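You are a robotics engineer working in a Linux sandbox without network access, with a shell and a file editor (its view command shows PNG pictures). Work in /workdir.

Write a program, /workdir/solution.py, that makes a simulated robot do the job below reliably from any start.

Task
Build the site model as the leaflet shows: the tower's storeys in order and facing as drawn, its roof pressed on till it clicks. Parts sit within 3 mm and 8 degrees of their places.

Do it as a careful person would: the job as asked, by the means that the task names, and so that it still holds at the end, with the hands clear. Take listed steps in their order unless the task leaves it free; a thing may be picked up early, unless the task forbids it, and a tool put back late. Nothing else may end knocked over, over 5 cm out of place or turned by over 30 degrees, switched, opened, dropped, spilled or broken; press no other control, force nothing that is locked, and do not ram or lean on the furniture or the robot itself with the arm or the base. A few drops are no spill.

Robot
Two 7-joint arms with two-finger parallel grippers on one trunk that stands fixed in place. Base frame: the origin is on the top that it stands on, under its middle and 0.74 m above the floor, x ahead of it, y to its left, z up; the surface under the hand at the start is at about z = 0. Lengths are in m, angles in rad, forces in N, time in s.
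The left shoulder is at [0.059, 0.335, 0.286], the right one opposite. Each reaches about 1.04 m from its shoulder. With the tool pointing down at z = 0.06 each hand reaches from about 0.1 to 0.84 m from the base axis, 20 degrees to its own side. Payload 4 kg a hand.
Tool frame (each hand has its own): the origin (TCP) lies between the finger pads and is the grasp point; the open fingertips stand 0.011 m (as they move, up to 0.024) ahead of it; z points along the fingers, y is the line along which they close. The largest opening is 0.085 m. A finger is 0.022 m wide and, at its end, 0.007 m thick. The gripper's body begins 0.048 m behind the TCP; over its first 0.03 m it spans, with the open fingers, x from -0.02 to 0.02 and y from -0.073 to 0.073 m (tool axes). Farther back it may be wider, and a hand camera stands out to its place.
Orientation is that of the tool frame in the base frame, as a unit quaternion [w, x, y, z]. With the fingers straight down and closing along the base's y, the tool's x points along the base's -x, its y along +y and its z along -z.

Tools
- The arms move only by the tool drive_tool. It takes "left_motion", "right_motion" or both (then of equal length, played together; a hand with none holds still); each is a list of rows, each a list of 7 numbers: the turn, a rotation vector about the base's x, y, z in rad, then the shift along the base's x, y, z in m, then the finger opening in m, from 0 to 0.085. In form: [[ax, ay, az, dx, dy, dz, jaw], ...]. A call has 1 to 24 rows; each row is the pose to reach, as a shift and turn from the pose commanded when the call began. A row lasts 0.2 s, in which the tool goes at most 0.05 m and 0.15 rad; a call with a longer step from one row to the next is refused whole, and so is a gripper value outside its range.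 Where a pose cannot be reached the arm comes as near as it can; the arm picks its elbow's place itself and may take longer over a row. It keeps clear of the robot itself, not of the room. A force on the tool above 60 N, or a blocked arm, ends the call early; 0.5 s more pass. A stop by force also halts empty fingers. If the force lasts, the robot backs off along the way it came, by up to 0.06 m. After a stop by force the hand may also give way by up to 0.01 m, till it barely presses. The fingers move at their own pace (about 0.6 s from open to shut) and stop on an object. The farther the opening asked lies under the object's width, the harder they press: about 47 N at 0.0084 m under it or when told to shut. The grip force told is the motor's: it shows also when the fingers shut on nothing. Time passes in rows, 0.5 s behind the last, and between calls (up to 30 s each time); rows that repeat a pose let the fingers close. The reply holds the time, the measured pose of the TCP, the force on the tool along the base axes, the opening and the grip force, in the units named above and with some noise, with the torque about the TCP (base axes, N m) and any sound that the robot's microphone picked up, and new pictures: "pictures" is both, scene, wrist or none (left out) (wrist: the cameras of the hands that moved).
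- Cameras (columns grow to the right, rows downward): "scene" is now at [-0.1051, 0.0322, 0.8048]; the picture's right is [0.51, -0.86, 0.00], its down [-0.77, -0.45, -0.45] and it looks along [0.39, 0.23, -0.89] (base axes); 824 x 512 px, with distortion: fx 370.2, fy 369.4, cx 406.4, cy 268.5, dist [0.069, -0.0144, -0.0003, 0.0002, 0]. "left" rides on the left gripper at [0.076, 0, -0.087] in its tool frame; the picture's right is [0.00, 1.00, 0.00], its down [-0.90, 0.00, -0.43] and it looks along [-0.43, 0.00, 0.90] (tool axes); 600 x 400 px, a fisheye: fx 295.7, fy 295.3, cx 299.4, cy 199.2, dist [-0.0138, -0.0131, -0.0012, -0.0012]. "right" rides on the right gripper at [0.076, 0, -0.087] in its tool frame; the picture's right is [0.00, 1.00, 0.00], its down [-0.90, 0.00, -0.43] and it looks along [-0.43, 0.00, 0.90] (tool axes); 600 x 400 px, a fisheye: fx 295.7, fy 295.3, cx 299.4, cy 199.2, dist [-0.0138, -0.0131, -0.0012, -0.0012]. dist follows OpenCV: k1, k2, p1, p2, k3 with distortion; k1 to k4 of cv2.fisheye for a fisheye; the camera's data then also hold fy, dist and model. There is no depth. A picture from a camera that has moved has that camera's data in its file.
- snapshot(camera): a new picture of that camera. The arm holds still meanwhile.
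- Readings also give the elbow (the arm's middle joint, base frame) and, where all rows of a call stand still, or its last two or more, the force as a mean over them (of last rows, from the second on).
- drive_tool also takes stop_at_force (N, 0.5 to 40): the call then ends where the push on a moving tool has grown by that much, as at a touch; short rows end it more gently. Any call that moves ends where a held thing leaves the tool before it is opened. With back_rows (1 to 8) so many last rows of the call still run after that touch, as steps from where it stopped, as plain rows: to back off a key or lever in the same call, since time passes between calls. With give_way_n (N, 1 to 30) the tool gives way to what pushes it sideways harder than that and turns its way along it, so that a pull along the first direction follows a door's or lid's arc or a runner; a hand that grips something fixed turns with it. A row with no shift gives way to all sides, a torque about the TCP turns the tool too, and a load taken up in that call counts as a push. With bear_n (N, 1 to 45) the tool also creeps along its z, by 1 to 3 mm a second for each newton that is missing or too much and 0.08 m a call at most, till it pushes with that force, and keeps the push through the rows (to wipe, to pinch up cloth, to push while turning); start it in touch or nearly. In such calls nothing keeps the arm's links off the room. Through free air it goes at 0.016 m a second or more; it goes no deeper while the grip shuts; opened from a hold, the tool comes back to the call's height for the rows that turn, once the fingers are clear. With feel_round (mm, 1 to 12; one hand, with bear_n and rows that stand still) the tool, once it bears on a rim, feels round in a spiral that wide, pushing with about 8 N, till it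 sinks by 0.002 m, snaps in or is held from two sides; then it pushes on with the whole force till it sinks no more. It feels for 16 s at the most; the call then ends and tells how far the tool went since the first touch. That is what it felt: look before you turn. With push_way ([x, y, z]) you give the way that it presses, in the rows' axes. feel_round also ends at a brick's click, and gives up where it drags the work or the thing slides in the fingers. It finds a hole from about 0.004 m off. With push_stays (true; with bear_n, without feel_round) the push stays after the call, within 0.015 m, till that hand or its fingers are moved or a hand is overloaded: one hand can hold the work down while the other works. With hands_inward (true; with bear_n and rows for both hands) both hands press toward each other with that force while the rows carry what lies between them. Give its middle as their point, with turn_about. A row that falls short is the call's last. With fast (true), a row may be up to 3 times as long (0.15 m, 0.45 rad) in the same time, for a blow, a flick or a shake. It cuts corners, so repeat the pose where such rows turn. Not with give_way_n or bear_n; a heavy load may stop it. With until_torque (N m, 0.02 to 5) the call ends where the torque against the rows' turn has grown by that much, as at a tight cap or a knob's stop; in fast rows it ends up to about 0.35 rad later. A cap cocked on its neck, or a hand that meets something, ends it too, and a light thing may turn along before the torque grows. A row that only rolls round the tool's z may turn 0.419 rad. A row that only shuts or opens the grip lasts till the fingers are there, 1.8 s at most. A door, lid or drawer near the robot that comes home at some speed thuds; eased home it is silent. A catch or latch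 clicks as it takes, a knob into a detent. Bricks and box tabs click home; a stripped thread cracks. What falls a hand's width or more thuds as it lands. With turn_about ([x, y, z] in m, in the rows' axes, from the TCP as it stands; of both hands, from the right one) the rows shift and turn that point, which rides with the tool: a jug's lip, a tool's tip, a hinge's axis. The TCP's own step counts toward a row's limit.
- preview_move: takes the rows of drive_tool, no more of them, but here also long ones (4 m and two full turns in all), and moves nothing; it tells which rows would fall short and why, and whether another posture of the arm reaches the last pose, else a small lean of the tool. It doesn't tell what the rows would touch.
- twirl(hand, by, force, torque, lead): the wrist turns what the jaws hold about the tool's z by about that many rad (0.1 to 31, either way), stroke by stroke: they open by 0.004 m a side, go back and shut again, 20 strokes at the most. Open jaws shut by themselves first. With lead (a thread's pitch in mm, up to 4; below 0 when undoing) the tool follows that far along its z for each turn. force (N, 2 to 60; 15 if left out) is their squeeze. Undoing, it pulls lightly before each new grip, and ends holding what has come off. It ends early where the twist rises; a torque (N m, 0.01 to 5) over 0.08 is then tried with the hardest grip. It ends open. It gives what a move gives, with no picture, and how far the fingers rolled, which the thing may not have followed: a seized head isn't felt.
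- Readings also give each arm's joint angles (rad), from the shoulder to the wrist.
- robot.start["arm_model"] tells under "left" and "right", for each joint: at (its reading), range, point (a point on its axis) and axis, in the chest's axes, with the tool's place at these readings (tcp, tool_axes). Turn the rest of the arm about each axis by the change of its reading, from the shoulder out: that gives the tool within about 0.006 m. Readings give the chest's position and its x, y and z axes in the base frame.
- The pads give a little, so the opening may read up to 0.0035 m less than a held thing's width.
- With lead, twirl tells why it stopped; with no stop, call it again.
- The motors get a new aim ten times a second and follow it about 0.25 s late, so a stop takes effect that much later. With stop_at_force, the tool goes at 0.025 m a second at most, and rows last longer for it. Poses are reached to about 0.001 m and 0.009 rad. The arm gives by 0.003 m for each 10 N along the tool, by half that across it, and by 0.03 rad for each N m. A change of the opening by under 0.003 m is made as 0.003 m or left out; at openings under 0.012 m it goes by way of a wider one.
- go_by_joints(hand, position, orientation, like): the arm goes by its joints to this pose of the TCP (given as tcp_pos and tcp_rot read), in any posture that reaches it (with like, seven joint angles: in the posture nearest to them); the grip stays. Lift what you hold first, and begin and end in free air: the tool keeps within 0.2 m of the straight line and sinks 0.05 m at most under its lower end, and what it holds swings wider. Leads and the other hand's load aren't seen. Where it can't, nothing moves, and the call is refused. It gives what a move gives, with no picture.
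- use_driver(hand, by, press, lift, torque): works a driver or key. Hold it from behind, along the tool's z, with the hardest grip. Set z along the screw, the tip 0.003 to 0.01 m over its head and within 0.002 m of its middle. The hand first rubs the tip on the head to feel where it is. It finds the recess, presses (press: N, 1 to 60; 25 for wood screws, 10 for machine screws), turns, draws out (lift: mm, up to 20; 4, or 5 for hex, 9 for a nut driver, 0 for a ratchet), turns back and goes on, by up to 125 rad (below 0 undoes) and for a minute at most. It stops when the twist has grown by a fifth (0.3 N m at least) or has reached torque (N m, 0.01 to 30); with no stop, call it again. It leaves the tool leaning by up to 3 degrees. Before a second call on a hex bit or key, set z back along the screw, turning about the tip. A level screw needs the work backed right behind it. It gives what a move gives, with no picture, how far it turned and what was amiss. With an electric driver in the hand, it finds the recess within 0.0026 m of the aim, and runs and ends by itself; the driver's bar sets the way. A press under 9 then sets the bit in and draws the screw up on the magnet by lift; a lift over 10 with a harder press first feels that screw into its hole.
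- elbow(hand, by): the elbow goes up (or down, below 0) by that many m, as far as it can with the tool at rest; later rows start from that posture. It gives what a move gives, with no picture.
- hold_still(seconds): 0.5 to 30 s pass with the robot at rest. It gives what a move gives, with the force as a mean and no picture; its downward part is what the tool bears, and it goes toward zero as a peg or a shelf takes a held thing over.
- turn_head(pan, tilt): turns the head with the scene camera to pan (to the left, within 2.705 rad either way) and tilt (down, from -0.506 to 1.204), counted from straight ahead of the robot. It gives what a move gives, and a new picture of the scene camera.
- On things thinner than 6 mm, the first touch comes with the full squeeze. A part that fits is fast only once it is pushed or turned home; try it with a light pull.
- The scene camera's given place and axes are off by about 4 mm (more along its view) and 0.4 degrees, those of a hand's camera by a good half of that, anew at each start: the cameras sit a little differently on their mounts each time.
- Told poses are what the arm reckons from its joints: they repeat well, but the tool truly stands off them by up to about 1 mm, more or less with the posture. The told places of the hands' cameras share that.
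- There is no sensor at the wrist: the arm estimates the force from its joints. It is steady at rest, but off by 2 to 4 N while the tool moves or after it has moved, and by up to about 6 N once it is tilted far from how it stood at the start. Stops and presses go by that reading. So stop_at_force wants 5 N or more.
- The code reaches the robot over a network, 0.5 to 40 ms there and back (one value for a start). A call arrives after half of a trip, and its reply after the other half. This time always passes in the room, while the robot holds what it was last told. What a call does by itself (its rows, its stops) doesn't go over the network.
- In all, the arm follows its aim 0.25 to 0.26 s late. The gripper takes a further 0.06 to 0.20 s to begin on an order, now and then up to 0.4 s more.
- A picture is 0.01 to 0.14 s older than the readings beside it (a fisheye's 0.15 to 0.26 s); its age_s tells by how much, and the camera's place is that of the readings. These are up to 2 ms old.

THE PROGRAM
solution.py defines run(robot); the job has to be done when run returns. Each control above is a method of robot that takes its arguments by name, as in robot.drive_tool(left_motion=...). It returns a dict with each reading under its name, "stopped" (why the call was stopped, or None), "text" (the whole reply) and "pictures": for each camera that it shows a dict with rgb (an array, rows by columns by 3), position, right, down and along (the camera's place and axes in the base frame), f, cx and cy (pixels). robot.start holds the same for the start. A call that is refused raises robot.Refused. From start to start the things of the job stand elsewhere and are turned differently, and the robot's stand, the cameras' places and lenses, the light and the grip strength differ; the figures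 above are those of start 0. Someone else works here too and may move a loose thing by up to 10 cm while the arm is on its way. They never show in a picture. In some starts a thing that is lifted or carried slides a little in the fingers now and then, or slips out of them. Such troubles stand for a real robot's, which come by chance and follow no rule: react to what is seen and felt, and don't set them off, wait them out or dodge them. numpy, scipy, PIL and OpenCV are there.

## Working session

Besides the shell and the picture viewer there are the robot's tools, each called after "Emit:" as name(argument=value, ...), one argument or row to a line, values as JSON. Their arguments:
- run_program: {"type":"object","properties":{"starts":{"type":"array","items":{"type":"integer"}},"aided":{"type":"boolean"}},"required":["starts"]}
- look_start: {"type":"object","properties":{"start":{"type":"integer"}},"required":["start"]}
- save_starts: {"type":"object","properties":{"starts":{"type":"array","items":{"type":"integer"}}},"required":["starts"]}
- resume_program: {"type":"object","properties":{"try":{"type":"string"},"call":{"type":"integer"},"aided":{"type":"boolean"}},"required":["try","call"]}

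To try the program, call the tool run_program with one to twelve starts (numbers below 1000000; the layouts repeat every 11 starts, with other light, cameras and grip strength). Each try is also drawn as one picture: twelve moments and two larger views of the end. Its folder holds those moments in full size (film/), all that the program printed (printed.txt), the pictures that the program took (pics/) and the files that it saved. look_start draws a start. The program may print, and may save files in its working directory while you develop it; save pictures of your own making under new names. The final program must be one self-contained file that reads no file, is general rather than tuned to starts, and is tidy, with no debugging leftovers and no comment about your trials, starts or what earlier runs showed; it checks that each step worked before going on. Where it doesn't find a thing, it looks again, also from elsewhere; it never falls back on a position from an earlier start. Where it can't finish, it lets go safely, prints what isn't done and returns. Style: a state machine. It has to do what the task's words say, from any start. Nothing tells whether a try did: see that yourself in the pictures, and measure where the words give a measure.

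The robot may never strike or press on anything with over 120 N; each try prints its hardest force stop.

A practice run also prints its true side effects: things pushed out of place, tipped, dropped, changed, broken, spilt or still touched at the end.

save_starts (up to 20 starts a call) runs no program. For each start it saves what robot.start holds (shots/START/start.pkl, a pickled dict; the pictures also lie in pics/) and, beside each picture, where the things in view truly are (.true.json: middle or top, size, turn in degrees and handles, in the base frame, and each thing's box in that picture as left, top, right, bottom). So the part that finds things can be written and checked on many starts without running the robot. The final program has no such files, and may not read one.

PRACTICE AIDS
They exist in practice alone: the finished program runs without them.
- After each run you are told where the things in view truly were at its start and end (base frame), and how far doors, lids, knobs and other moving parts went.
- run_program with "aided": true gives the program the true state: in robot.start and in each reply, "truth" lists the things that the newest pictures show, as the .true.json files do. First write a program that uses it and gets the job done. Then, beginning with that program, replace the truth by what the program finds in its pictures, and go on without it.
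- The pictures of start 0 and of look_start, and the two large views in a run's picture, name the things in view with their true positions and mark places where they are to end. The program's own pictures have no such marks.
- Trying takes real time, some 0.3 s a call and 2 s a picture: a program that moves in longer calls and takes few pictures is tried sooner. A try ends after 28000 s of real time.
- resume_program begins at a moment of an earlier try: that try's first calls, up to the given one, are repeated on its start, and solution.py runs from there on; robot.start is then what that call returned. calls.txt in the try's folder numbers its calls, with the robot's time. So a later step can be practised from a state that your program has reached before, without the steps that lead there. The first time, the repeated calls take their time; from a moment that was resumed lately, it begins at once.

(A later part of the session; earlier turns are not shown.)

```bash
cd /workdir; cat src/m_build.py
```

```text
# ------------------------------------------------------------------ the job

def way_out(tool):
    """The way up along which open fingers pass the sides of what they straddle."""
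    return unit(Z - tool[:3, 1] * tool[2, 1])


class Builder:
    """The state machine. Each state is a method that returns the next one; None ends the job.

    find_bench > survey > choose > reach > grip > carry_over > align > insert > release > verify > choose
    and at last press > inspect > retreat > report.
    search looks for a lost part, examine at one that lies oddly; make_room and nudge free one that lies wedged.
    set_down ends a carry to a free spot, from where the part can be taken better.
    recover and put_aside follow any trouble, and inspect any fall.
    give_up ends the job after too many attempts at one step.
    """

    MOST_ATTEMPTS = 30  # at one step
    LAG = 1.2 * MM  # of a part's foot behind the tool, while it is dragged over a rim
    PROBES = np.array([(0.5, 0), (2, 0), (-1, 0), (1.2, 0.7), (1.2, -0.7), (3.3, 0), (-2.3, 0)]) * MM

    def __init__(self, robot):
        self.robot, self.crew = robot, Crew(robot)
        self.site = self.crew.site
        self.move = self.aim = self.seat = self.origin = None
        self.attempts = self.blocks = self.most_built = self.presses = 0
        self.clicked = False

    @property
    def arm(self):
        return self.crew.arm

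    def run(self):
        """Go from state to state. Whatever fails in one, a state follows that gets the hand clear."""
        state, endings = self.find_bench, {self.give_up: self.retreat, self.retreat: self.report, self.report: None}
        while state:
            try:
                state = state()
            except Exception as trouble:
                print(f'{state.__name__}: {trouble}')
                if self.aim is not None and not isinstance(trouble, Slipped):
                    self.arm.shunned.append(self.aim)
                self.attempts, self.aim = self.attempts + 1, None
                state = endings.get(state, self.recover)
            limit = self.MOST_ATTEMPTS + 4 * (state == self.recover)
            if state in (self.choose, self.recover) and self.attempts > limit:
                state = self.give_up

    def outlooks(self):
        """Views in which to seek the plate: those of the start, then from the parked hands, then from lower down."""
        crew, pictures = self.crew, self.robot.start['pictures']
        yield [View(pictures['scene'])] + [arm.view(pictures[arm.name]) for arm in crew.arms]
        for arm in crew.arms:
            arm.rise(0.3 - arm.tool[2, 3])
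        hindered = [arm for arm in crew.arms if not crew.travel(arm, crew.parking(arm))]
        for arm in hindered:
            crew.travel(arm, crew.parking(arm))
        yield [arm.look() for arm in crew.arms]
        for arm in crew.arms:
            inward = -np.sign(arm.chain.foot[1]) * Y
            for shift in (-0.15 * Z, 0.04 * X + 0.14 * inward - 0.1 * Z, 0 * Z):
                if crew.travel(arm, shifted(crew.parking(arm), shift)):
                    yield [arm.look()]

    def travel(self, goal, jaw=None):
        if not self.crew.travel(self.arm, goal, jaw):
            raise Trouble(f'the {self.arm.name} arm has no clear way')

    def target(self, held, plate=None):
        """The tool pose that takes the part, which lies at held in the tool frame, to its goal."""
        move = self.move
        goal = (plate or self.site.bench.plate).pose @ move.goal if move.place else move.goal
        return goal @ inverse(held)

    def height(self):
        """How far the held part is above its seat."""
        return self.arm.tool[2, 3] - self.seat[2, 3]

    def held_pose(self, view):
        """Where the part lies in the tool frame now."""
        if not self.arm.holds(self.move.width):
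            raise Slipped('the part is no longer between the fingers')
        return inverse(self.arm.tool) @ self.site.sight_held(self.move.thing, view).pose

    def veered(self, held):
        """Whether the hand has to come at the seat in another way than planned, for which there must be room."""
        move, change = self.move, difference(self.seat, self.aim)
        if np.linalg.norm(change[:3]) < 6 * MM and np.linalg.norm(change[3:]) < 5 * DEG:
            return False
        cost = holding_costs(self.crew.room(self.arm), (self.seat @ held)[None], inverse(held)[None],
                             np.array([move.width]), RELEASE_GAP, max(HOVER, move.entry + 0.02))
        self.attempts += 1
        if not np.isfinite(cost).all() or self.attempts > self.MOST_ATTEMPTS:
            raise Trouble('the part cannot be put down as it is held now')
        return True

    def sits(self, thing, views):
        """Whether a built-in thing is seen at its place, in these views or else from two other sides."""
        for bearing in (1.0, -1.0, None):
            if any(self.site.in_place(thing, view) for view in views):
                return True
            if bearing:
                views = self.crew.look_aslant(self.site.middle_of(thing), 0.24, bearing) or views
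        self.site.unbuild(thing, views[0])
        print(f'the {thing.kind.colour} part is not at its place')
        return False

    def finished(self):
        """Whether all places are filled and the roof has clicked, or has been pressed often enough in vain."""
        return not self.site.open_places() and (self.clicked or self.presses >= 3)

    # -- states

    def find_bench(self):
        """Find the plate, and with it the bench."""
        for views in self.outlooks():
            plate = best_of(list(filter(None, [find_plate([view], self.site.plate_shape) for view in views])))
            if plate:
                self.site.bench = Bench(Estimate(levelled(plate.pose, PLATE_TOP), plate.cov))
                return self.survey
        self.attempts += 10
        raise Trouble('the plate is not in sight')

    def survey(self):
        """Look over the bench with the nearer arm: board, leaflets and parts."""
        crew, site, bench = self.crew, self.site, self.site.bench
        views = crew.use(min(crew.arms, key=lambda arm: np.linalg.norm(bench.board[:3, 3] - arm.chain.foot)))
        bench.board = Bench(bench.plate).board
        side = np.sign((carry(self.arm.tool, 0.2 * X) - bench.board[:3, 3])[1]) or 1
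        for x, y in ((-0.2, 0.22), (0.03, 0.28), (0.06, 0), (0.03, -0.28), (-0.2, -0.22)):
            views += crew.look_at(carry(bench.board, (x, side * y, 0)), 0.33)
        bench.measure(views, site.bodies())
        site.hunt(views)
        return self.choose

    def choose(self):
        """Plan the move for the leaflet's next step."""
        crew, site, self.aim = self.crew, self.site, None
        steps, built = site.open_places(), sum(bool(thing.place) for thing in site.things)
        if built > self.most_built:
            self.most_built, self.attempts = built, 0
            for arm in crew.arms:
                arm.shunned = []
        self.attempts += 1
        if not steps:
            return self.inspect if self.finished() else self.press
        things = site.due()
        if not things:
            return self.search
        move = crew.plan(things, steps[0], FINGER_GAP)
        if not (move and move.thing.estimate.upright) and not all(thing.examined for thing in things):
            return self.examine
        self.move = move or crew.plan(things, steps[0], RELEASE_GAP)
        return self.reach if self.move else self.make_room

    def examine(self):
        """The parts that are needed next seem toppled or out of grasp: look at each from two sides."""
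        crew, site = self.crew, self.site
        for thing in site.due():
            middle, thing.examined = site.middle_of(thing), True
            views = crew.look_aslant(middle, 0.2, -0.8) + crew.look_aslant(middle, 0.2, 0.8)
            views = [view for view in views if site.visible(view, thing) > 0.5]
            if views and not site.sight(thing, views):
                site.hunt(views)
        return self.choose

    def make_room(self):
        """No move serves the part that is needed next: take a neighbour out of the way."""
        things = self.site.due()
        for thing in things:
            thing.examined = False
        self.move = self.crew.clearing(things, self.site.open_places()[0])
        return self.reach if self.move else self.nudge

    def nudge(self):
        """No neighbour can make room for the part: if it lies wedged, push it gently out into the open."""
        things = self.site.due()
        name, nudges = f'{things[0].kind.colour} part', [each for thing in things for each in self.crew.nudges(thing)]
        if not nudges:
            raise Trouble(f'there is no way to take the {name}')
        _, arm, start, end = min(nudges, key=lambda each: each[0])
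        self.crew.use(arm)
        self.aim = start
        self.travel(shifted(start, Z * HOVER), SHUT)
        if arm.feel(start, 8) and arm.feel(start, 8) or arm.feel(end, 6) and arm.feel(end, 6):
            raise Trouble(f'the {name} cannot be pushed that way')
        return self.recover

    def search(self):
        """Look for the part that is needed next, all over the bench."""
        site = self.site
        name = site.open_places()[0][0].kind
        for x, y in ((0, 0), (0, 0.27), (-0.22, 0.25), (-0.22, -0.25), (0, -0.27), (0.1, -0.4), (0.1, 0.4), (-0.15, 0)):
            for view in self.crew.look_at(carry(site.bench.board, (x, y, 0)), 0.3):
                site.sight_plate(view)
                site.review(view)
            if site.loose(name):
                return self.choose
        self.attempts += 6
        self.crew.use(self.crew.other(self.arm))
        raise Trouble(f'the {name} is not to be found')

    def reach(self):
        """Hover over the part and look at it closely; plan anew if it is not as it was thought to be."""
        move, site = self.move, self.site
        self.crew.use(move.arm)
        self.aim = move.pick
        self.travel(shifted(self.aim, way_out(self.aim) * HOVER), opened(move.width, move.gap))
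        view = self.arm.look()
        site.sight_plate(view)
        there = site.sight(move.thing, [view])
        site.review(view, move.thing)
        if not there:
            print(f'the {move.kind.colour} part is not where it was')
            self.arm.shunned.append(self.aim)
            return self.choose
        change = difference(move.pick, self.aim)
        hand = hand_blocks(move.width)[:3] + hand_blocks(self.arm.jaw)
        room_left = self.crew.room(self.arm, move.thing).check(move.pick[None], hand)[2][0]
        if np.linalg.norm(change[:3]) > 8 * MM or np.linalg.norm(change[3:]) > 12 * DEG or room_left < 0.5 * MM:
            return self.choose
        return self.grip

    def grip(self):
        """Go down around the part, close the fingers and lift it."""
        move, thing, arm = self.move, self.move.thing, self.arm
        arm.go(shifted(move.pick, way_out(move.pick) * (HOVER - 0.008)))
        if arm.feel(move.pick, 10) and arm.feel(move.pick, 10) and arm.off(move.pick) > 3 * MM:
            raise Trouble('the fingers met something on their way down')
        if not self.site.confirm(thing, arm.look()):
            raise Trouble('the part is not between the fingers')
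        seen = Estimate(thing.estimate.pose @ move.twin, thing.estimate.cov).moved(inverse(arm.tool))
        arm.set_jaw(max(move.width - SQUEEZE, move.width / 2))
        if not arm.holds(move.width):
            raise Trouble('the fingers did not close on the part')
        thing.place = None
        lift, seat = 0.035, self.site.seat_under(thing, thing.estimate.pose)
        if seat:
            lift = max(lift, PLATE_TOP + seat.pose[2, 3] + seat.entry + 0.018 - thing.estimate.pose[2, 3])
        squared = nudged(inverse(move.grip), difference(seen.pose, inverse(move.grip)) * (1, 0, 1, 0, 1, 0))
        thing.estimate = Estimate(squared, seen.cov + spread((0.4, 1, 0.4), (0.6, 0.4, 0.6)))
        thing.holder, thing.gripped, thing.views, arm.held, arm.snapped = arm, squared, [], thing, False
        self.origin, self.blocks = self.site.pose_of(thing), 0
        arm.go(shifted(arm.tool, Z * lift), 0.012)
        return self.carry_over

    def carry_over(self):
        """Take the part to just above its goal."""
        move = self.move
        self.aim = self.target(move.thing.estimate.pose)
        self.travel(shifted(self.aim, Z * (0.018 + move.entry)))
        return self.align if move.place else self.set_down

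    def set_down(self):
        """Stand the part on its free spot."""
        arm = self.arm
        held = self.held_pose(arm.look())
        self.seat = self.target(held)
        if self.veered(held):
            return self.carry_over
        arm.go(shifted(self.seat, Z * 0.008))
        while arm.feel(shifted(self.seat, -Z * 0.004), 6, 0.002) and self.height() > 3 * MM and self.blocks < 3:
            self.blocks += 1
        self.move.thing.regrips += 1
        return self.release

    def align(self):
        """Bring the part over its seat, by pictures that show both.

        They tell poorly how far off a tree's foot is, so it is tried at each of PROBES: toward the camera, and aside.
        """
        arm, move = self.arm, self.move
        for height in (5 * MM, 3 * MM, 3 * MM):
            view = arm.look()
            held, plate = self.held_pose(view), self.site.sight_plate(view)
            if plate is None:
                raise Trouble('the plate is not in sight')
            self.seat = self.target(held, plate)
            if self.veered(held):
                return self.carry_over
            if not move.kind.steady:
                nearer = unit((view.eye - arm.tool[:3, 3]) * (1, 1, 0))
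                self.seat = shifted(self.seat, self.PROBES[self.blocks] @ [nearer, np.cross(Z, nearer)])
            goal = shifted(self.seat, Z * (move.entry + height))
            change = difference(goal, arm.tool)
            arm.go(goal, 0.01)
            if np.linalg.norm(change[:2]) < 1.2 * MM and np.linalg.norm(change[3:]) < DEG and abs(change[2]) < 4 * MM:
                break
        return self.insert

    def insert(self):
        """Lower the part into its seat. If it catches on the rim, aim anew.

        From the second time, feel round first; but not with a tree, which would swing in the fingers.
        """
        arm, place = self.arm, self.move.place
        for force in (6, 8):
            if self.height() > place.inside:
                arm.feel(shifted(self.seat, Z * max(place.entry - 12 * MM, -3 * MM)), force, 0.002)
        if self.height() > place.inside and self.blocks and self.move.kind.steady:
            arm.play([arm.tool], bear_n=8, feel_round=min(1 + self.blocks, 4), push_way=[0, 0, -1])
            astray = (arm.tool - self.seat)[:3, 3] * (1, 1, 0)
            if self.height() < place.inside:
                self.seat = shifted(self.seat, unit(astray) * max(np.linalg.norm(astray) - self.LAG, 0))
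                arm.feel(shifted(self.seat, Z * self.height()), 8)
        if self.height() > place.inside:
            self.blocks += 1
            arm.rise(place.entry + 4 * MM - self.height())
            if self.blocks == len(self.PROBES):
                raise Trouble('the part does not go into its seat')
            return self.align
        for force in (8, 12, 16):
            if self.height() > place.proud + 1.5 * MM:
                arm.feel(shifted(self.seat, -Z * 4 * MM), force)
        return self.release

    def release(self):
        """Let go of the part, and rise clear of it."""
        move, arm = self.move, self.arm
        arm.set_jaw(opened(move.width, RELEASE_GAP))
        move.thing.estimate = move.thing.estimate.loosened(spread(1, 2)).moved(arm.tool)
        move.thing.holder, move.thing.place, arm.held, self.aim = None, move.place, None, None
        if move.place and move.place.proud:
            self.clicked, self.presses = arm.snapped, 0
        arm.go(shifted(arm.tool, Z * max(0.045, move.entry + 0.012)), 0.012)
        return self.verify

    def verify(self):
        """See whether the part stayed as it was put."""
        thing, views = self.move.thing, [self.arm.look()]
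        if thing.place:
            self.sits(thing, views)
        else:
            self.site.sight(thing, views)
        return self.choose

    def press(self):
        """Set the fingertips on the roof and press till it clicks."""
        site = self.site
        roof = next(thing for thing in site.things if thing.place.proud)
        arm, tool = self.crew.pressing(roof)
        self.crew.use(arm)
        self.aim = site.pose_of(roof) @ tool
        self.travel(shifted(self.aim, Z * 0.03), STRADDLE)
        site.sight_plate(arm.look())
        self.seat, arm.snapped = site.pose_of(roof) @ tool, False
        arm.go(shifted(self.seat, Z * 0.024))
        for force in (8, 10):
            if self.height() > roof.place.inside:
                arm.feel(shifted(self.seat, -Z * 2 * MM), force, 0.003)
        for force in (18, 27, 36, 45):
            if not arm.snapped and self.height() < roof.place.inside:
                arm.play([arm.tool] * 10, bear_n=force, push_way=[0, 0, -1])
        self.clicked, self.presses, self.aim = arm.snapped, self.presses + 1, None
        arm.rise(HOVER + 0.015)
        self.sits(roof, [arm.look()])
        return self.choose

    def inspect(self):
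        """After a fall, and at the end: look at all that could have been knocked from its place."""
        exposed = self.site.exposed()
        views = exposed and (self.crew.look_at(self.site.bench.plate.pose[:3, 3], 0.32) or [self.arm.look()])
        for thing in exposed:
            self.sits(thing, views)
        return self.retreat if self.finished() else self.choose

    def recover(self):
        """After any trouble: get the hand clear, and see how things lie now."""
        arm, site = self.arm, self.site
        if site.bench is None or arm is None or not arm.calibrated and not site.things:
            return self.find_bench
        if arm.held and arm.holds(self.move.width):
            return self.put_aside
        spot, fallen, arm.held = arm.tool[:3, 3] * (1, 1, 0), arm.held, None
        if fallen:
            site.things.remove(fallen)
        if self.move and arm.jaw < opened(self.move.width, RELEASE_GAP):
            arm.set_jaw(opened(self.move.width, RELEASE_GAP))
        arm.rise(HOVER)
        for view in self.crew.look_at(spot, 0.26) or [arm.look()]:
            site.sight_plate(view)
            site.review(view)
        return self.inspect if fallen else self.choose

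    def put_aside(self):
        """Set the held part down on a free spot, or else back where it was, to take it anew."""
        arm, move = self.arm, self.move
        if move.place and self.seat is not None and np.linalg.norm((arm.tool - self.seat)[:2, 3]) < 0.01:
            arm.rise(move.entry + 0.018 - self.height())
        stages, grip = self.crew.stages(move.thing, (28, 90)), inverse(move.thing.estimate.pose)
        costs = holding_costs(self.crew.room(arm), stages, grip[None], np.array([move.width]), RELEASE_GAP)[:, 0]
        best = np.argsort(costs + 8 * np.sqrt(np.abs(1 - stages[:, 2, 2])))[:3]
        for goal in (*stages[best[np.isfinite(costs[best])]], self.origin):
            if self.crew.route(arm, shifted(goal @ grip, Z * 0.018), arm.jaw):
                move.place, move.goal, self.blocks = None, goal, 0
                return self.carry_over
        return self.give_up

    def give_up(self):
        """Lower what is held till it rests, and let go."""
        arm = self.arm
        if arm and arm.held:
            arm.feel(shifted(arm.tool, -Z * arm.tool[2, 3]), 6)
            arm.set_jaw(opened(self.move.width, RELEASE_GAP))
            self.site.things.remove(arm.held)
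            arm.held = None
            arm.rise(HOVER)
        return self.retreat

    def retreat(self):
        """Take the hand clear of the work."""
        if self.arm:
            self.crew.park(self.arm)
        return self.report

    def report(self):
        """Tell how the job stands."""
        missing = [place.kind for step in self.site.open_places() for place in step]
        if missing:
            print('Not done: ' + ', '.join(missing))
        else:
            print('The model is built.' if self.clicked else 'Not done: the roof is on, but it did not click.')


def run(robot):
    Builder(robot).run()
```

```bash
cd /workdir; cat src/g_arm.py src/h_plan.py src/k_site.py
```

```text
# ------------------------------------------------------------------ the arm

class Chain:
    """The joints of one arm. All postures planned here keep the third joint at zero, elbow up."""

    LOW = np.array([-2.6, -0.7, -0.1, 0.35, -2.2, 0.15, -2.85])
    HIGH = np.array([2.6, 1.6, 0.1, 2.46, 2.2, 1.95, 2.85])

    def __init__(self, model, chest):
        axes, points = np.array(model['axis'], float), np.array(model['point']) + chest
        tool = frame(np.array(model['tcp']) + chest, Rotation.from_matrix(np.array(model['tool_axes']).T).as_matrix())
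        for joint in reversed(range(7)):
            undo = self._about(points[joint], unit(axes[joint]) * -model['at'][joint])
            points[joint:], axes[joint:], tool = carry(undo, points[joint:]), axes[joint:] @ undo[:3, :3].T, undo @ tool
        self.points, self.axes, self.tool = points, unit(axes), tool
        self.foot = points[0] * (1, 1, 0)

    @staticmethod
    def _about(point, vector):
        axes = turn(vector)
        return frame(point - axes @ point, axes)

    def forward(self, angles):
        """Tool poses, and the places of shoulder, elbow and wrist, for rows of joint angles."""
        pose, places = np.eye(4), []
        for joint, (point, axis) in enumerate(zip(self.points, self.axes)):
            pose = pose @ self._about(point, angles[:, joint, None] * axis)
            if joint % 2:
                places.append(carry(pose, point))
        return pose @ self.tool, places

    def solve(self, tools):
        """Joint angles for tool poses, and how far (rad) they stay within the joints' ranges."""
        shoulder, elbow, wrist = self.points[[1, 3, 5]]
        upper, fore = elbow[2] - shoulder[2], wrist[2] - elbow[2]
        goal = carry(tools @ inverse(self.tool), wrist) - (*self.foot[:2], shoulder[2])
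        out, aside = np.hypot(goal[:, 0], goal[:, 1]) + 1e-9, wrist[1] - self.foot[1]
        swing = np.arctan2(goal[:, 1], goal[:, 0]) - np.arcsin(np.clip(aside / out, -1, 1))
        bend = np.arccos(np.clip((out ** 2 + goal[:, 2] ** 2 - upper ** 2 - fore ** 2) / (2 * upper * fore), -1, 1))
        lean = np.arctan2(out, goal[:, 2]) - np.arctan2(fore * np.sin(bend), upper + fore * np.cos(bend))
        forearm = turn(swing[:, None] * Z) @ turn((lean + bend)[:, None] * Y)
        rest = np.swapaxes(forearm, 1, 2) @ tools[:, :3, :3] @ self.tool[:3, :3].T
        angles = np.c_[swing, lean, 0 * lean, bend, np.arctan2(rest[:, 1, 2], rest[:, 0, 2]),
                       np.arccos(np.clip(rest[:, 2, 2], -1, 1)), np.arctan2(rest[:, 2, 1], -rest[:, 2, 0])]
        angles[:, ::2] *= np.sign(self.axes[::2, 2])
        return angles, np.delete(np.minimum(angles - self.LOW, self.HIGH - angles), 2, 1).min(1)

    def links(self, angles):
        """Upper arm, forearm and wrist as blocks: first all upper arms, then all forearms, then all wrists."""
        shoulder, elbow, wrist = self.forward(angles)[1]
        return Blocks.rod(shoulder, elbow, 0.055) + Blocks.rod(elbow, wrist, 0.055) + Blocks.rod(wrist, wrist, 0.068)

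    def pedestal(self):
        shoulder = self.foot + Z * self.points[1, 2]
        return Blocks.rod(self.foot - 0.1 * Z, shoulder, 0.055) + Blocks.rod(shoulder, shoulder, 0.085)


def head_blocks():
    """The mast that bears the head."""
    return (Blocks.rod(-0.1 * Z, 0.035 * Z, 0.06) + Blocks.of((-115, 78), (-36, 36), (82, 118), 10)
            + Blocks.rod(0.1 * Z, np.array([-0.13, 0, 0.85]), 0.032))


class Room:
    """What one arm has to keep clear of: small things that it works among, and large ones that it only passes.

    The large ones are known less well, so the gaps to them count half. Shunned are tool poses that gave trouble.
    """

    def __init__(self, chain, small, large, shunned):
        self.chain, self.small, self.large, self.shunned = chain, small + chain.pedestal(), large, shunned

    def around(self, angles, tools, hand, least):
        """The room around arm and hand in each posture; it is not worked out in full where it is under least."""
        room = self.chain.links(angles).gaps(self.large, 0.04).reshape(3, -1).min(0) / 2
        for blocks, obstacles, share in ((hand[:2], self.small, 1), (hand, self.large, 0.5), (hand[2:], self.small, 1)):
            live = room > least
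            room[live] = np.minimum(room[live], share * clearance(blocks, tools[live], obstacles, 0.02 / share))
        return room

    def wariness(self, tools):
        """What the tool poses cost for being like ones that gave trouble."""
        return sum(4 * ((np.linalg.norm((tools - pose)[:, :3, :3], axis=(1, 2)) < 0.5)
                        & (np.linalg.norm((tools - pose)[:, :3, 3], axis=1) < 0.03)) for pose in self.shunned)

    def check(self, tools, hand, least=0.0):
        """For each tool pose: joint angles, their slack within the ranges, and the room around arm and hand."""
        angles, slack = self.chain.solve(tools)
        room, live = np.full(len(tools), -1.0), slack > 0
        if live.any():
            room[live] = self.around(angles[live], tools[live], hand, least)
        return angles, slack, room

    def route(self, now, start, goal, hand, headroom, trail):
        """Legs of tool poses from start to goal that keep over the headroom except at the ends; or None."""
        ends = np.array([start, goal])
        angles = self.chain.solve(ends)[0]
        angles[0, 6] += 2 * np.pi * np.round((now[6] - angles[0, 6]) / (2 * np.pi))
        end_room, end_low = self.around(angles, ends, hand, -1), lowest(hand, ends)

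        def passable(postures):
            tools = self.chain.forward(postures)[0]
            away = tools[:, None, :3, 3] - ends[:, :3, 3]
            level = np.minimum(headroom, (end_low + 2 * np.linalg.norm(away[..., :2], axis=2)).min(1) - 3 * MM)
            needed = np.minimum(margin, (end_room + 0.15 * np.linalg.norm(away, axis=2)).min(1) - 1.5 * MM)
            return (lowest(hand, tools) > level).all() and (self.around(postures, tools, hand, needed) > needed).all()

        def joined(a, b):
            return passable(sweep(a, b, 0.12)) and passable(sweep(a, b, 0.02))

        waypoints = self.waypoints(angles, ends, trail)
        room = self.around(waypoints, self.chain.forward(waypoints)[0], hand, 0.005)
        for margin in (0.018, 0.012, 0.005):
            way = connect(*angles, waypoints[room > np.minimum(margin, end_room.min())], joined)
            if way:
                legs = [self.chain.forward(sweep(a, b, 0.03)[1:])[0] for a, b in zip(way, way[1:])]
                legs[-1][-1] = goal
                return legs
        return None

    def waypoints(self, angles, ends, trail):
        """Postures to try between two ends: straight above them, scattered more and more, and along the trail."""
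        random, count = np.random.default_rng(0), 300
        levels = ends[:, 2, 3].min() + np.arange(0.02, 0.2, 0.02)
        above = [shifted(end, Z * (level - end[2, 3])) for level in levels for end in ends if level > end[2, 3]]
        share = np.clip(random.uniform(-0.6, 1.6, (count, 1)), 0, 1)
        between = self.chain.forward(angles[0] + share * (angles[1] - angles[0]))[0]
        scatter = random.normal((0.3, 0, 0.8, 0, 0, 0), 1, (count, 6)) * np.linspace(0.02, 0.12, count)[:, None]
        scatter[::2, 3:] = 0
        scattered = frame(between[:, :3, 3] + scatter[:, :3], turn(3 * scatter[:, 3:]) @ between[:, :3, :3])
        postures, slack = self.chain.solve(np.concatenate([above, scattered, trail]))
        return postures[slack > 0]


def connect(start, goal, waypoints, joined):
    """Grow a tree from each end until a waypoint joins both; give the way with its needless corners left out."""
    if joined(start, goal):
        return [start, goal]
    trees = [[start]], [[goal]]
    for point in waypoints:
        branches = [min(tree, key=lambda branch: np.linalg.norm(branch[-1] - point)) for tree in trees]
        reached = [joined(branch[-1], point) for branch in branches]
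        if all(reached):
            corners, way = branches[0][1:] + [point] + branches[1][::-1], [start]
            while corners:
                k = next(k for k in reversed(range(len(corners))) if k == 0 or joined(way[-1], corners[k]))
                way, corners = way + [corners[k]], corners[k + 1:]
            return way
        if any(reached):
            k = reached.index(True)
            trees[k].append(branches[k] + [point])
    return None


def sweep(start, goal, step):
    """Postures on the straight way between two, both included."""
    return np.linspace(start, goal, int(np.linalg.norm(goal - start) / step) + 2)


def line(start, goal, step=0.015):
    """Poses on the straight way from start to goal, both included."""
    change = difference(goal, start)
    count = int(max(np.linalg.norm(change[:3]) / step, np.linalg.norm(change[3:]) / 0.06)) + 2
    share = np.linspace(0, 1, count)[:, None]
    return frame(start[:3, 3] + share * change[:3], turn(share * change[3:]) @ start[:3, :3])


# ------------------------------------------------------------------ choosing a grip

STEEPEST = 62 * DEG  # the most that a hand leans
FINGER_GAP, RELEASE_GAP = 6.5 * MM, 3.5 * MM  # between each finger and the part, to take it and to let it go
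SQUEEZE = 7 * MM  # how far under a part's width the fingers are told to close
HOVER = 0.05  # the height from which a part is approached
STRADDLE = 0.013  # the opening with which the fingertips pass the roof's mast
SHUT, STROKE = 0.004, 0.05  # the opening with which a wedged part is pushed, and how far


def opened(width, gap):
    return min(WIDEST, width + 2 * gap)


def pointing_down(yaws, pitches, rolls=(0,)):
    """Tool axes for all pairings of these angles (degrees) off straight down, and the three angles of each (rad)."""
    yaw, pitch, roll = box(yaws, pitches, rolls).T * DEG
    return turn(yaw[:, None] * Z) @ turn(pitch[:, None] * Y) @ turn((roll + np.pi)[:, None] * X), yaw, pitch, roll


def holding_costs(room, poses, grips, widths, gap, rise=HOVER):
    """What it costs to hold a part at each pose by each grip, to open the fingers there by the gap and to rise."""
    tools = poses[:, None] @ grips
    costs = np.full(tools.shape[:2], np.inf)
    usable = (-tools[..., 2, 2] > np.cos(STEEPEST)) & (np.abs(tools[..., 2, 1]) < 0.55)
    for width in np.unique(widths):
        chosen = usable & (widths == width)
        if not chosen.any():
            continue
        low, shut = tools[chosen], hand_blocks(width)
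        hand = shut[:1] + shut[2:3] + hand_blocks(opened(width, gap))
        slack, room_left = room.check(low, hand, 1.5 * MM)[1:]
        for height in np.linspace(rise, 0, int(rise / 0.055) + 2)[:-1]:
            live = room_left > 1.5 * MM
            if live.any():
                above = room.check(shifted(low[live], Z * height), hand, 1.5 * MM)
                slack[live], room_left[live] = np.minimum((slack[live], room_left[live]), above[1:])
        cost = (np.arccos(np.clip(-low[:, 2, 2], -1, 1)) ** 2 + 1.5 * ramp(slack, 0.2, 0) + room.wariness(low)
                + 3 * ramp(room_left, 4 * MM, 1.5 * MM) + 1.2 * ramp(room_left, 15 * MM, 3 * MM))
        costs[chosen] = np.where(room_left > 1.5 * MM, cost, np.inf)
    return costs


def grip_costs(room, kind, pose, gap, rise=HOVER, here=None):
    """For each grip: its cost at the best of the pose's twins, and which twin that is."""
    twins = pose @ kind.twins
    costs = holding_costs(room, twins, *kind.grips[:2], gap, rise)
    usable = np.isfinite(costs)
    if here is not None and usable.any():
        costs[usable] += 0.15 * np.abs(room.chain.solve((twins[:, None] @ kind.grips[0])[usable])[0] - here).max(1)
    return costs.min(0), kind.twins[costs.argmin(0)]


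def stage_costs(room, kind, stages, other_end, gap):
    """For each stage and grip: the cost of holding the part there, added to the grip's cost at its other end."""
    costs = np.full((len(stages), len(other_end)), np.inf)
    ways = np.c_[kind.grips[0][:, :3, 1:3].reshape(-1, 6).round(2), kind.grips[1]]
    bins = np.unique(ways, axis=0, return_inverse=True)[1].ravel()
    order = np.lexsort((other_end, bins))
    rank = np.arange(len(order)) - np.searchsorted(bins[order], bins[order])
    rows = order[(rank < 6) & np.isfinite(other_end[order])]
    if len(rows):
        costs[:, rows] = holding_costs(room, stages, kind.grips[0][rows], kind.grips[1][rows], gap) + other_end[rows]
    return costs


def view_costs(kind):
    """How badly each grip lets the hand's camera see the part's foot."""
    grips = kind.grips[0]
    slant = np.arccos(unit(carry(grips, CAMERA) - kind.shape.middle)[:, 2])
    if kind.least_view:
        return np.where(slant > kind.least_view, ramp(slant, kind.least_view + 0.2, kind.least_view), np.inf)
    return 1.5 * ramp(slant, 60 * DEG, 90 * DEG)


# ------------------------------------------------------------------ what is known

class Thing:
    """One part; place is set once it is built in.

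    While an arm holds it, its estimate is told in the tool frame, as is gripped, the pose in which it was taken.
    """

    def __init__(self, kind, estimate):
        self.kind, self.estimate = kind, estimate
        self.holder = self.gripped = self.place = None
        self.regrips, self.examined, self.views = 0, False, []


class Site:
    """The bench and the parts on it, as far as the pictures have shown them."""

    def __init__(self, chains):
        self.kinds, self.steps, self.plate_shape = make_kinds(), leaflet_steps(), plate_shape()
        self.slab = Blocks.of((-80, 80), (-120, 120), (-PLATE_SIZE[2], -3)).shape()
        self.posts = [(chain.pedestal()[:1].shape(), np.eye(4)) for chain in chains]
        self.bench, self.things = None, []

    def pose_of(self, thing):
        if thing.place:
            return self.bench.plate.pose @ thing.place.pose
        return thing.holder.tool @ thing.estimate.pose if thing.holder else thing.estimate.pose

    def middle_of(self, thing):
        return carry(self.pose_of(thing), thing.kind.shape.middle)

    def bodies(self, without=None):
        """All that may hide something else from a camera."""
        plate = [(shape, self.bench.plate.pose) for shape in (self.plate_shape, self.slab) if without is not self.bench]
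        return plate + [(thing.kind.shape, self.pose_of(thing)) for thing in self.things if thing is not without]

    def blanked(self, views, kind, sought=None):
        """The views without the known things of a kind, lest one be taken for the one that is sought."""
        alike = [body for body in self.bodies(sought) if body[0] is kind.shape]
        return [view.without(alike) for view in views]

    def open_places(self):
        """The places that are still empty, step by step."""
        filled = [thing.place for thing in self.things]
        return list(filter(None, ([place for place in step if place not in filled] for step in self.steps)))

    def loose(self, name=None):
        return [thing for thing in self.things
                if not thing.place and not thing.holder and (name is None or thing.kind is self.kinds[name])]

    def exposed(self):
        """The built-in things that the tower's core does not hold."""
        return [thing for thing in self.things if thing.place and 'storey' not in thing.place.kind]

    def on_plate(self, thing):
        return self.bench.off_plate(self.middle_of(thing)) < 0

    def due(self):
        """The loose things that serve the next step; but if any loose thing is in the way on the plate, only that."""
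        things = self.loose(self.open_places()[0][0].kind)
        return list(filter(self.on_plate, things + self.loose()))[:1] or things

    def seat_under(self, thing, pose):
        """The empty place in which, or right over which, the thing is at this pose; or None."""
        for place in (place for step in self.open_places() for place in step if self.kinds[place.kind] is thing.kind):
            off = (pose - self.bench.plate.pose @ place.pose)[:3, 3]
            if np.linalg.norm(off[:2]) < 7 * MM and off[2] < place.entry:
                return place
        return None

    def lacking(self, name):
        """Of how many parts of a kind the whereabouts are not known."""
        wanted = sum(place.kind == name for step in self.steps for place in step)
        return wanted - sum(thing.kind is self.kinds[name] for thing in self.things)

    def sight_plate(self, view, doubt=spread((2, 2, 0.8), (0.2, 0.2, 1))):
        """The plate as this view shows it, or None. It is loose, so it is sought anew if it has moved."""
        others, known = self.bodies(self.bench), self.bench.plate
        estimate = fit([view], self.plate_shape, Estimate(known.pose, doubt), others)
        if estimate.match < 0.55:
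            found = find_plate([view], self.plate_shape, others)
            if found:
                again = fit([view], self.plate_shape, Estimate(levelled(found.pose, known.pose[2, 3]), doubt), others)
                estimate = max(estimate, again, key=lambda each: each.support)
        if estimate.match < 0.45 or estimate.support < 25:
            return None
        self.bench.plate = Estimate(levelled(estimate.pose, known.pose[2, 3]), known.cov)
        return estimate

    def nearest(self, views, point, count=3):
        """The few views that show a point best."""
        around = point + box((-0.015, 0.015), (-0.015, 0.015), (0,))
        worth = [(view.read(view.free(), view.project(around)) * ~view.blocked(around, self.posts)).mean() ** 2
                 / np.linalg.norm(view.eye - point) for view in views]
        return [views[k] for k in np.argsort(worth)[::-1][:count] if worth[k] >= 0.4 * max(worth)]

    def hunt(self, views):
        """Look in the views for all parts whose whereabouts are not known; the white ones last."""
        for name in sorted(self.kinds, key=lambda name: self.kinds[name].colour == 'white'):
            if self.lacking(name):
                fits = sorted(self._candidates(name, views), key=lambda estimate: -estimate.match - estimate.colour)
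                self.things += [Thing(self.kinds[name], estimate) for estimate in fits[:self.lacking(name)]]
                for view in views:
                    view.maps.clear()

    def _candidates(self, name, views):
        """Fits of a kind at the patches of its colour.

        A white part gives itself away by terrace or windows; it has to fit well, since much else is white.
        """
        kind, bench = self.kinds[name], self.bench
        x, y, z = bench.board[:3, 3]
        white, fits, views = kind.colour == 'white', [], self.blanked(views, kind)
        taken = [self.middle_of(thing) for thing in self.things if white or thing.kind is kind]
        for colour, size, aside in [('lime', 0.02, 0.019), ('dark', 0.03, 0)] if white else [(kind.colour, 0.03, 0)]:
            tried = 0
            for spot in spots(views, colour, (x - 0.48, x + 0.3), (y - 0.56, y + 0.56), z + 0.015, size):
                if tried >= 8 or sum(estimate.match > 0.66 for estimate in fits) >= self.lacking(name):
                    break
                if (not bench.open_ground(spot) or (colour == 'lime' and bench.off_plate(spot) < 5 * MM)
                        or any(np.linalg.norm((spot - middle)[:2]) < (0.032 if white else 0.022) for middle in taken)):
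                    continue
                tried += 1
                estimate = find_part(self.nearest(views, spot), kind, spot, bench, self.bodies(), aside=aside)
                if estimate and (not white or estimate.match > 0.55 and estimate.support > 30):
                    middle = carry(estimate.pose, kind.shape.middle)
                    if all(np.linalg.norm(middle - other) > 0.02 for other in taken):
                        fits.append(estimate)
                        taken.append(middle)
        return fits

    def sight(self, thing, views, guesses=()):
        """Bring a loose thing's pose up to date from views, or forget the thing. Tells whether it was there.

        One picture tells a tilt poorly: if the thing seems toppled or tipped anew, the last views have a say, too.
        """
        kind, known = thing.kind, thing.estimate
        clues = kind, self.middle_of(thing), self.bench, self.bodies(thing), [known.loosened(spread(1, 2)), *guesses]
        estimate = find_part(self.blanked(views, kind, thing), *clues)
        if estimate is None:
            self.things.remove(thing)
            return False
        if thing.views and not (estimate.upright and estimate.pose[:3, 2] @ known.pose[:3, 2] > np.cos(12 * DEG)):
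            joint = find_part(self.blanked(views + thing.views, kind, thing), *clues)
            if joint and joint.match > estimate.match - 0.12:
                estimate = joint
        thing.views = (views + thing.views)[:2]
        seat = self.seat_under(thing, estimate.pose)
        if seat and not kind.steady and estimate.upright:
            estimate = self.socketed(thing, views, self.bench.plate.pose @ seat.pose)
        twins = estimate.pose @ kind.twins
        estimate.pose = twins[np.argmin(np.linalg.norm((twins - known.pose)[:, :3, :3], axis=(1, 2)))]
        thing.estimate = estimate
        return True

    def confirm(self, thing, view):
        """Sharpen a loose thing's pose on a view from close by. Tells whether it lies as it was thought to."""
        estimate = fit([view], thing.kind.shape, thing.estimate.loosened(spread(0.7, 1)), self.bodies(thing))
        if estimate.match > 0.36:
            thing.estimate = estimate
        return thing.estimate is estimate

    def visible(self, view, thing):
        """What share of a thing a view takes in, if the thing is where it is thought to be."""
        points = carry(self.pose_of(thing), thing.kind.shape.skin_at[::8])
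        hidden = view.blocked(points, self.bodies(thing) + self.posts)
        return (view.read(view.free(), view.project(points)) * ~hidden).mean()

    def review(self, view, without=None):
        """Check the loose things that a view shows well, and look for those that are gone."""
        for thing in self.loose():
            near = np.linalg.norm(view.eye - self.middle_of(thing)) < 0.3
            if thing is not without and near and self.visible(view, thing) > 0.8:
                still = fit([view], thing.kind.shape, Estimate(thing.estimate.pose, spread(2, 2)), self.bodies(thing))
                if still.match < 0.45:
                    self.sight(thing, [view])
        self.hunt([view])

    def sight_held(self, thing, view):
        """The held thing as a view shows it. It counts as having slid in the fingers only if that fits much better."""
        tool, shape, others = thing.holder.tool, thing.kind.shape, self.bodies(thing)
        estimate = fit([view], shape, thing.estimate.moved(tool).loosened(spread((0, 0, 0.8), 0)), others)
        if estimate.match < 0.8:
            pad = Z * (fingertip(thing.holder.opening) - 10 * MM)
            cov = Estimate(np.eye(4), spread((2.5, 1, 2.5), (1, 4, 1))).moved(tool).cov
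            for angles in ((0,), (-10, 10, -22, 22)):
                swings = [tool @ frame(pad, turn(Y * angle * DEG)) @ frame(-pad) @ thing.gripped for angle in angles]
                slid = max((fit([view], shape, Estimate(shifted(pose, -Z * drop * MM), cov), others)
                            for pose in swings for drop in (0, 4, 9)), key=lambda each: each.match * each.support)
                if slid.match > estimate.match + 0.12 and slid.support > estimate.support:
                    estimate = slid
                    thing.estimate = slid.loosened(spread(0.3, 0.3)).moved(inverse(tool))
        return estimate

    def socketed(self, thing, views, seat):
        """A tree as it stands in a socket, where all that it can do is lean."""
        leans = frame(axes=turn(np.array([0 * X, X, -X, Y, -Y]) * 10 * DEG))
        return max((fit(views, thing.kind.shape, Estimate(pose, spread((0.4, 0.4, 0.7), (4, 4, 1))), self.bodies(thing))
                    for pose in seat @ leans), key=lambda each: each.support)

    def in_place(self, thing, view):
        """Whether a view shows a built-in thing sitting at its place."""
        seat = (self.sight_plate(view) or self.bench.plate).pose @ thing.place.pose
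        if thing.kind.steady:
            estimate = fit([view], thing.kind.shape, Estimate(seat, spread(1.2, 1.5)), self.bodies(thing))
        else:
            estimate = self.socketed(thing, [view], seat)
        off = difference(estimate.pose, seat)
        off[2] -= np.clip(off[2], 0, thing.place.proud)
        return (estimate.match > 0.5 and estimate.support > 8
                and np.linalg.norm(off[:3]) < 2.5 * MM and np.linalg.norm(off[3:]) < 4.5 * DEG)

    def unbuild(self, thing, view):
        """A thing is not at its place after all: it is caught on the way there, or lies somewhere else."""
        pose, entry = self.pose_of(thing), thing.place.entry
        thing.estimate, thing.place = Estimate(pose, spread(2, 4)), None
        self.sight(thing, [view], [Estimate(shifted(pose, Z * height), spread(2, 3))
                                   for height in np.arange(4 * MM, entry + 4 * MM, 4 * MM)])
        self.hunt([view])
```

```bash
cd /workdir; cat dev/ed.py; cat src/z_debug.py; for s in 433 434 439; do echo == $s; ls runs/057_start$s; wc -l runs/057_start$s/calls.txt; done
```

```text
def sub(f,a,b):
    f='/workdir/src/'+f; s=open(f).read(); assert s.count(a)==1,(f,a,s.count(a)); open(f,'w').write(s.replace(a,b))
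def cut(f,a,b,new):
    f='/workdir/src/'+f; s=open(f).read(); i=s.index(a); j=s.index(b,i) if b else len(s); open(f,'w').write(s[:i]+new+s[j:])


# ---- development only
import pickle as _pk, time as _tm, traceback as _tb
np.set_printoptions(precision=2, suppress=True, linewidth=200)
_LOG = []
_TXT = open('debug.txt', 'w')
def print(*a): _TXT.write(' '.join(map(str, a)) + '\n'); _TXT.flush(); a[0].startswith(('The model', 'Not done', 'Traceback')) and __import__('builtins').print(*a)
_B = [None]
def _dd(a, b): return difference(a, b) * np.r_[1e3, 1e3, 1e3, 57.3, 57.3, 57.3]
def _name(b, t): return next(n for n, k in b.site.kinds.items() if k is t.kind)
def _wrap_state(name):
    f = getattr(Builder, name)
    def g(self):
        _B[0] = self; self._state = name
        t = max(a.reading['time'] for a in self.crew.arms); c = _tm.process_time()
        try: r = f(self)
        except Exception as x:
            if not isinstance(x, Trouble): print(_tb.format_exc())
            raise
        m = self.move; o = ''
        if name in ('choose', 'make_room') and m and r == self.reach:
            o = '>>> %s %s cost %.1f w%d tilt %d %s at %s up %.2f' % (m.kind.colour, m.arm.name, m.cost, m.width * 1e3, np.arccos(-m.grip[2, 2]) / DEG * -np.sign(m.grip[2, 0]), 'direct' if m.place else 'STAGE %s' % m.goal[:3, 3], (self.site.middle_of(m.thing) * 1e3).round(), m.thing.estimate.pose[2, 2])
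        if name == 'survey':
            o = 'mount %s' % _dd(self.arm.mount, np.eye(4))
            for th in self.site.things:
                e = th.estimate; o += '\n    %s %s yaw %d tilt %d m%.2f c%.2f' % (th.kind.colour, (carry(e.pose, th.kind.shape.middle) * 1e3).round(), np.arctan2(e.pose[1, 0], e.pose[0, 0]) / DEG, np.arccos(min(1, e.pose[2, 2])) / DEG, e.match, e.colour)
        if name == 'reach' and m: o = 'm%.2f c%.2f' % (m.thing.estimate.match, getattr(m.thing.estimate, 'colour', 9))
        if name == 'grip': o = 'opening %.1f force %.0f' % (self.arm.opening * 1e3, self.arm.read('grip_force'))
        if self.arm and name in ('reach', 'carry_over'): o += ' q %s' % (self.arm.angles.round(1))
        if name == 'examine': o = ' '.join('%s %s up %.2f m%.2f' % (th.kind.colour, (self.site.middle_of(th) * 1e3).round(), th.estimate.pose[2, 2], th.estimate.match) for th in self.site.due())
        if name in ('recover', 'search'): o = 'lacking %s' % [n for n in self.site.kinds if self.site.lacking(n)]
        if o or name not in ('align', 'insert', 'release', 'verify'): print('[%5.1f] %s (cpu %.1f) %s' % (t, name, _tm.process_time() - c, o))
        return r
    g.__name__ = name
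    setattr(Builder, name, g)
for _n in 'find_bench survey choose examine make_room nudge search reach grip carry_over set_down align insert release recover retreat report verify press press_home inspect put_aside give_up'.split():
    if hasattr(Builder, _n): _wrap_state(_n)
def _look2(self):
    r = self.robot.snapshot(camera=self.name); b = _B[0]; p = dict(r['pictures'][self.name]); s = b.site
    p['jpg'] = cv2.imencode('.png', p['rgb'])[1]; rgb = p.pop('rgb')
    m = b.move
    _LOG.append(dict(state=b._state, pic=p, truth=r.get('truth'), tool=self.tool, opening=self.opening, mount=self.mount, arm=self.name, time=self.reading['time'],
                     plate=s.bench.plate.pose if s.bench else None, board=s.bench.board if s.bench else None, feet=s.bench.feet if s.bench else None,
                     things=[(_name(b, t), s.pose_of(t), t.place is not None, t.holder is not None, m is not None and t is m.thing, t.estimate.cov) for t in s.things],
                     goal=m.goal if m and m.place else None))
    return self.view(r['pictures'][self.name])
Arm.look = _look2
_play = Arm.play
def _play2(self, poses, **o):
    try: return _play(self, poses, **o)
    finally:
        t = self.reading['text']; extra = [l for l in t.split('\n') if not l.startswith(('left_', 'right_', 'time', 'chest', 'head', 'done', 'truth')) and 'joints allow' not in l and 'changed by as much as was asked' not in l]
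        if extra: print('      ~', ' / '.join(extra)[:330])
Arm.play = _play2
_sh = Site.sight_held
def _sh2(self, thing, view):
    before = thing.estimate; e = _sh(self, thing, view)
    self._last = 'inhand %s m%.2f%s' % (_dd(inverse(thing.holder.tool) @ e.pose, before.pose), e.match, '' if before is thing.estimate else ' SLID')
    if before is not thing.estimate: print('    SLID', self._last)
    return e
Site.sight_held = _sh2
_ip = Site.in_place
def _ip2(self, thing, view):
    r = _ip(self, thing, view); goal = (self.sight_plate(view) or self.bench.plate).pose @ thing.place.pose
    e = fit([view], thing.kind.shape, Estimate(goal, spread(1.2, 1.5)), self.bodies(thing)) if thing.kind.steady else self.socketed(thing, [view], goal)
    print('    #%d in place %s: %s off %s m%.2f s%d' % (len(_LOG) - 1, thing.kind.colour, r, _dd(e.pose, goal), e.match, e.support)); return r
Site.in_place = _ip2
_cf = Site.confirm
def _cf2(self, thing, view):
    k = thing.estimate; shape = thing.kind.shape; e = rated_fit([view], shape, k.loosened(spread(0.7, 1)), self.bodies(thing))
    r = _cf(self, thing, view); print('    #%d confirm %s %s m%.2f c%.2f' % (len(_LOG) - 1, r, _dd(e.pose, k.pose), e.match, e.colour)); return r
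Site.confirm = _cf2
_fe = Arm.feel
def _fe2(self, goal, force, step=0.005):
    r = _fe(self, goal, force, step); b = _B[0]
    if b._state == 'nudge': print('    nudge %s to %s: %s F %s' % (self.name, (goal[:3, 3] * 1e3).round(), r, self.read('contact_force')))
    if b._state in ('insert', 'press', 'set_down'): print('    feel %d: %s %s F %s' % (force, r, _dd(self.tool, b.seat), self.read('contact_force')))
    return r
Arm.feel = _fe2
_re = Arm.raise_elbow
def _re2(self):
    q, T, t = self.angles, self.tool, self.reading['time']; _re(self)
    if t != self.reading['time']: print('    elbow %s -> %s tool %s F %s' % (q[:3].round(1), self.angles[:3].round(1), _dd(self.tool, T).round(1), self.read('contact_force')), self.reading['stopped'] or '')
Arm.raise_elbow = _re2
_rt = Arm.retrace
def _rt2(self, legs): print('retrace', self.name, self.angles); _rt(self, legs); print('retraced', self.angles)
Arm.retrace = _rt2
_uw = Arm.unwind
def _uw2(self): print('unwind', self.name, self.angles); _uw(self); print('unwound', self.angles)
Arm.unwind = _uw2
_SLIPS = 0.2
_BLIND = False
_rnd = np.random.default_rng(); _dropped = {}
_follow = Arm.follow
def _follow2(self, legs, step=0.04):
    b = _B[0]
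    if self.held and b.move.place and b._state == 'carry_over' and step == 0.03 and _rnd.random() < _SLIPS and _dropped.get(len(b.site.open_places()), 0) < 1:
        _dropped[len(b.site.open_places())] = 1
        rows = self.rows(legs, step); rows = rows[:max(3, int(len(rows) * _rnd.uniform(0.75, 1.1)))]
        while len(rows) > 22: self.play(rows[:18]); rows = rows[18:]
        rows = self.rows([rows[:1]], step)[:-1] + rows; w = self.jaw
        r = [[*map(float, np.roll(difference(p, self.base), 3)), float(w if k < len(rows[:24]) - 3 else min(.085, w + 0.016))] for k, p in enumerate(rows[:24])]
        self.reading = self.robot.drive_tool(**{f'{self.name}_motion': r}); self.base = self.tool; self.samples = 1
        print('FORCED SLIP of %s at %s' % (self.held.kind.colour, (b.site.middle_of(self.held) * 1e3).round()))
        self.play([self.base] * 3); raise Slipped('forced')
    return _follow(self, legs, step)
Arm.follow = _follow2
_ERR = 0.0
_tg = Builder.target
def _tg2(self, held, plate=None):
    T = _tg(self, held, plate)
    if plate is None or self.move.kind.steady or not _ERR: return T
    if not hasattr(self.move, '_e'): self.move._e = _ERR * _rnd.normal(0, (1.3, 0.4)) * MM; print('    ERR', self.move._e * 1e3)
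    h = unit((carry(self.arm.tool, CAMERA) - self.arm.tool[:3, 3]) * (1, 1, 0))
    return shifted(T, self.move._e @ [h, np.cross(Z, h)])
Builder.target = _tg2
_BUILT = lambda y: (0, 1, 2) if y > 0 else (0, 1, 2, 3)
_sv = Builder.survey
def _sv2(self):
    r = _sv(self)
    return self.inspect if _RESUMED[0] else r
_sv2.__name__ = 'survey'; Builder.survey = _sv2
_hunt = Site.hunt
def _hunt2(self, views):
    if _RESUMED[0] and not self.things:
        for place in [[p for st in self.steps for p in st][k] for k in _BUILT(self.bench.plate.pose[1, 3])]:
            t = Thing(self.kinds[place.kind], Estimate(self.bench.plate.pose @ place.pose, spread(1, 1))); t.place = place; self.things.append(t)
    return _hunt(self, views)
Site.hunt = _hunt2
_RESUMED = [False]
_ol = Builder.outlooks
def _ol2(self):
    for k, views in enumerate(_ol(self)):
        print('outlook', k, [(find_plate([v], self.site.plate_shape) or Estimate(0, 0)).match for v in views])
        if k >= _SKIP: yield views
Builder.outlooks = _ol2
_SKIP = 0
_run = run
def run(robot):
    try:
        if robot.start['time'] > 5:
            global _SLIPS
            _SLIPS = 0; _RESUMED[0] = True; print('resumed', str(list(robot.start)))
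            robot.start['pictures'] = {c: robot.snapshot(camera=c)['pictures'][c] for c in ('scene', 'left', 'right')}
        if _BLIND:
            for p in robot.start['pictures'].values(): p['rgb'] = np.full_like(p['rgb'], 128)
        _run(robot)
    except Exception: print(_tb.format_exc())
    finally: _pk.dump(_LOG, open('log.pkl', 'wb'))
== 433
calls.txt
debug.txt
film
film.png
log.pkl
pics
printed.txt
solution.py
410 runs/057_start433/calls.txt
== 434
calls.txt
debug.txt
film
film.png
log.pkl
pics
printed.txt
solution.py
242 runs/057_start434/calls.txt
== 439
calls.txt
debug.txt
film
film.png
log.pkl
pics
printed.txt
solution.py
229 runs/057_start439/calls.txt
```

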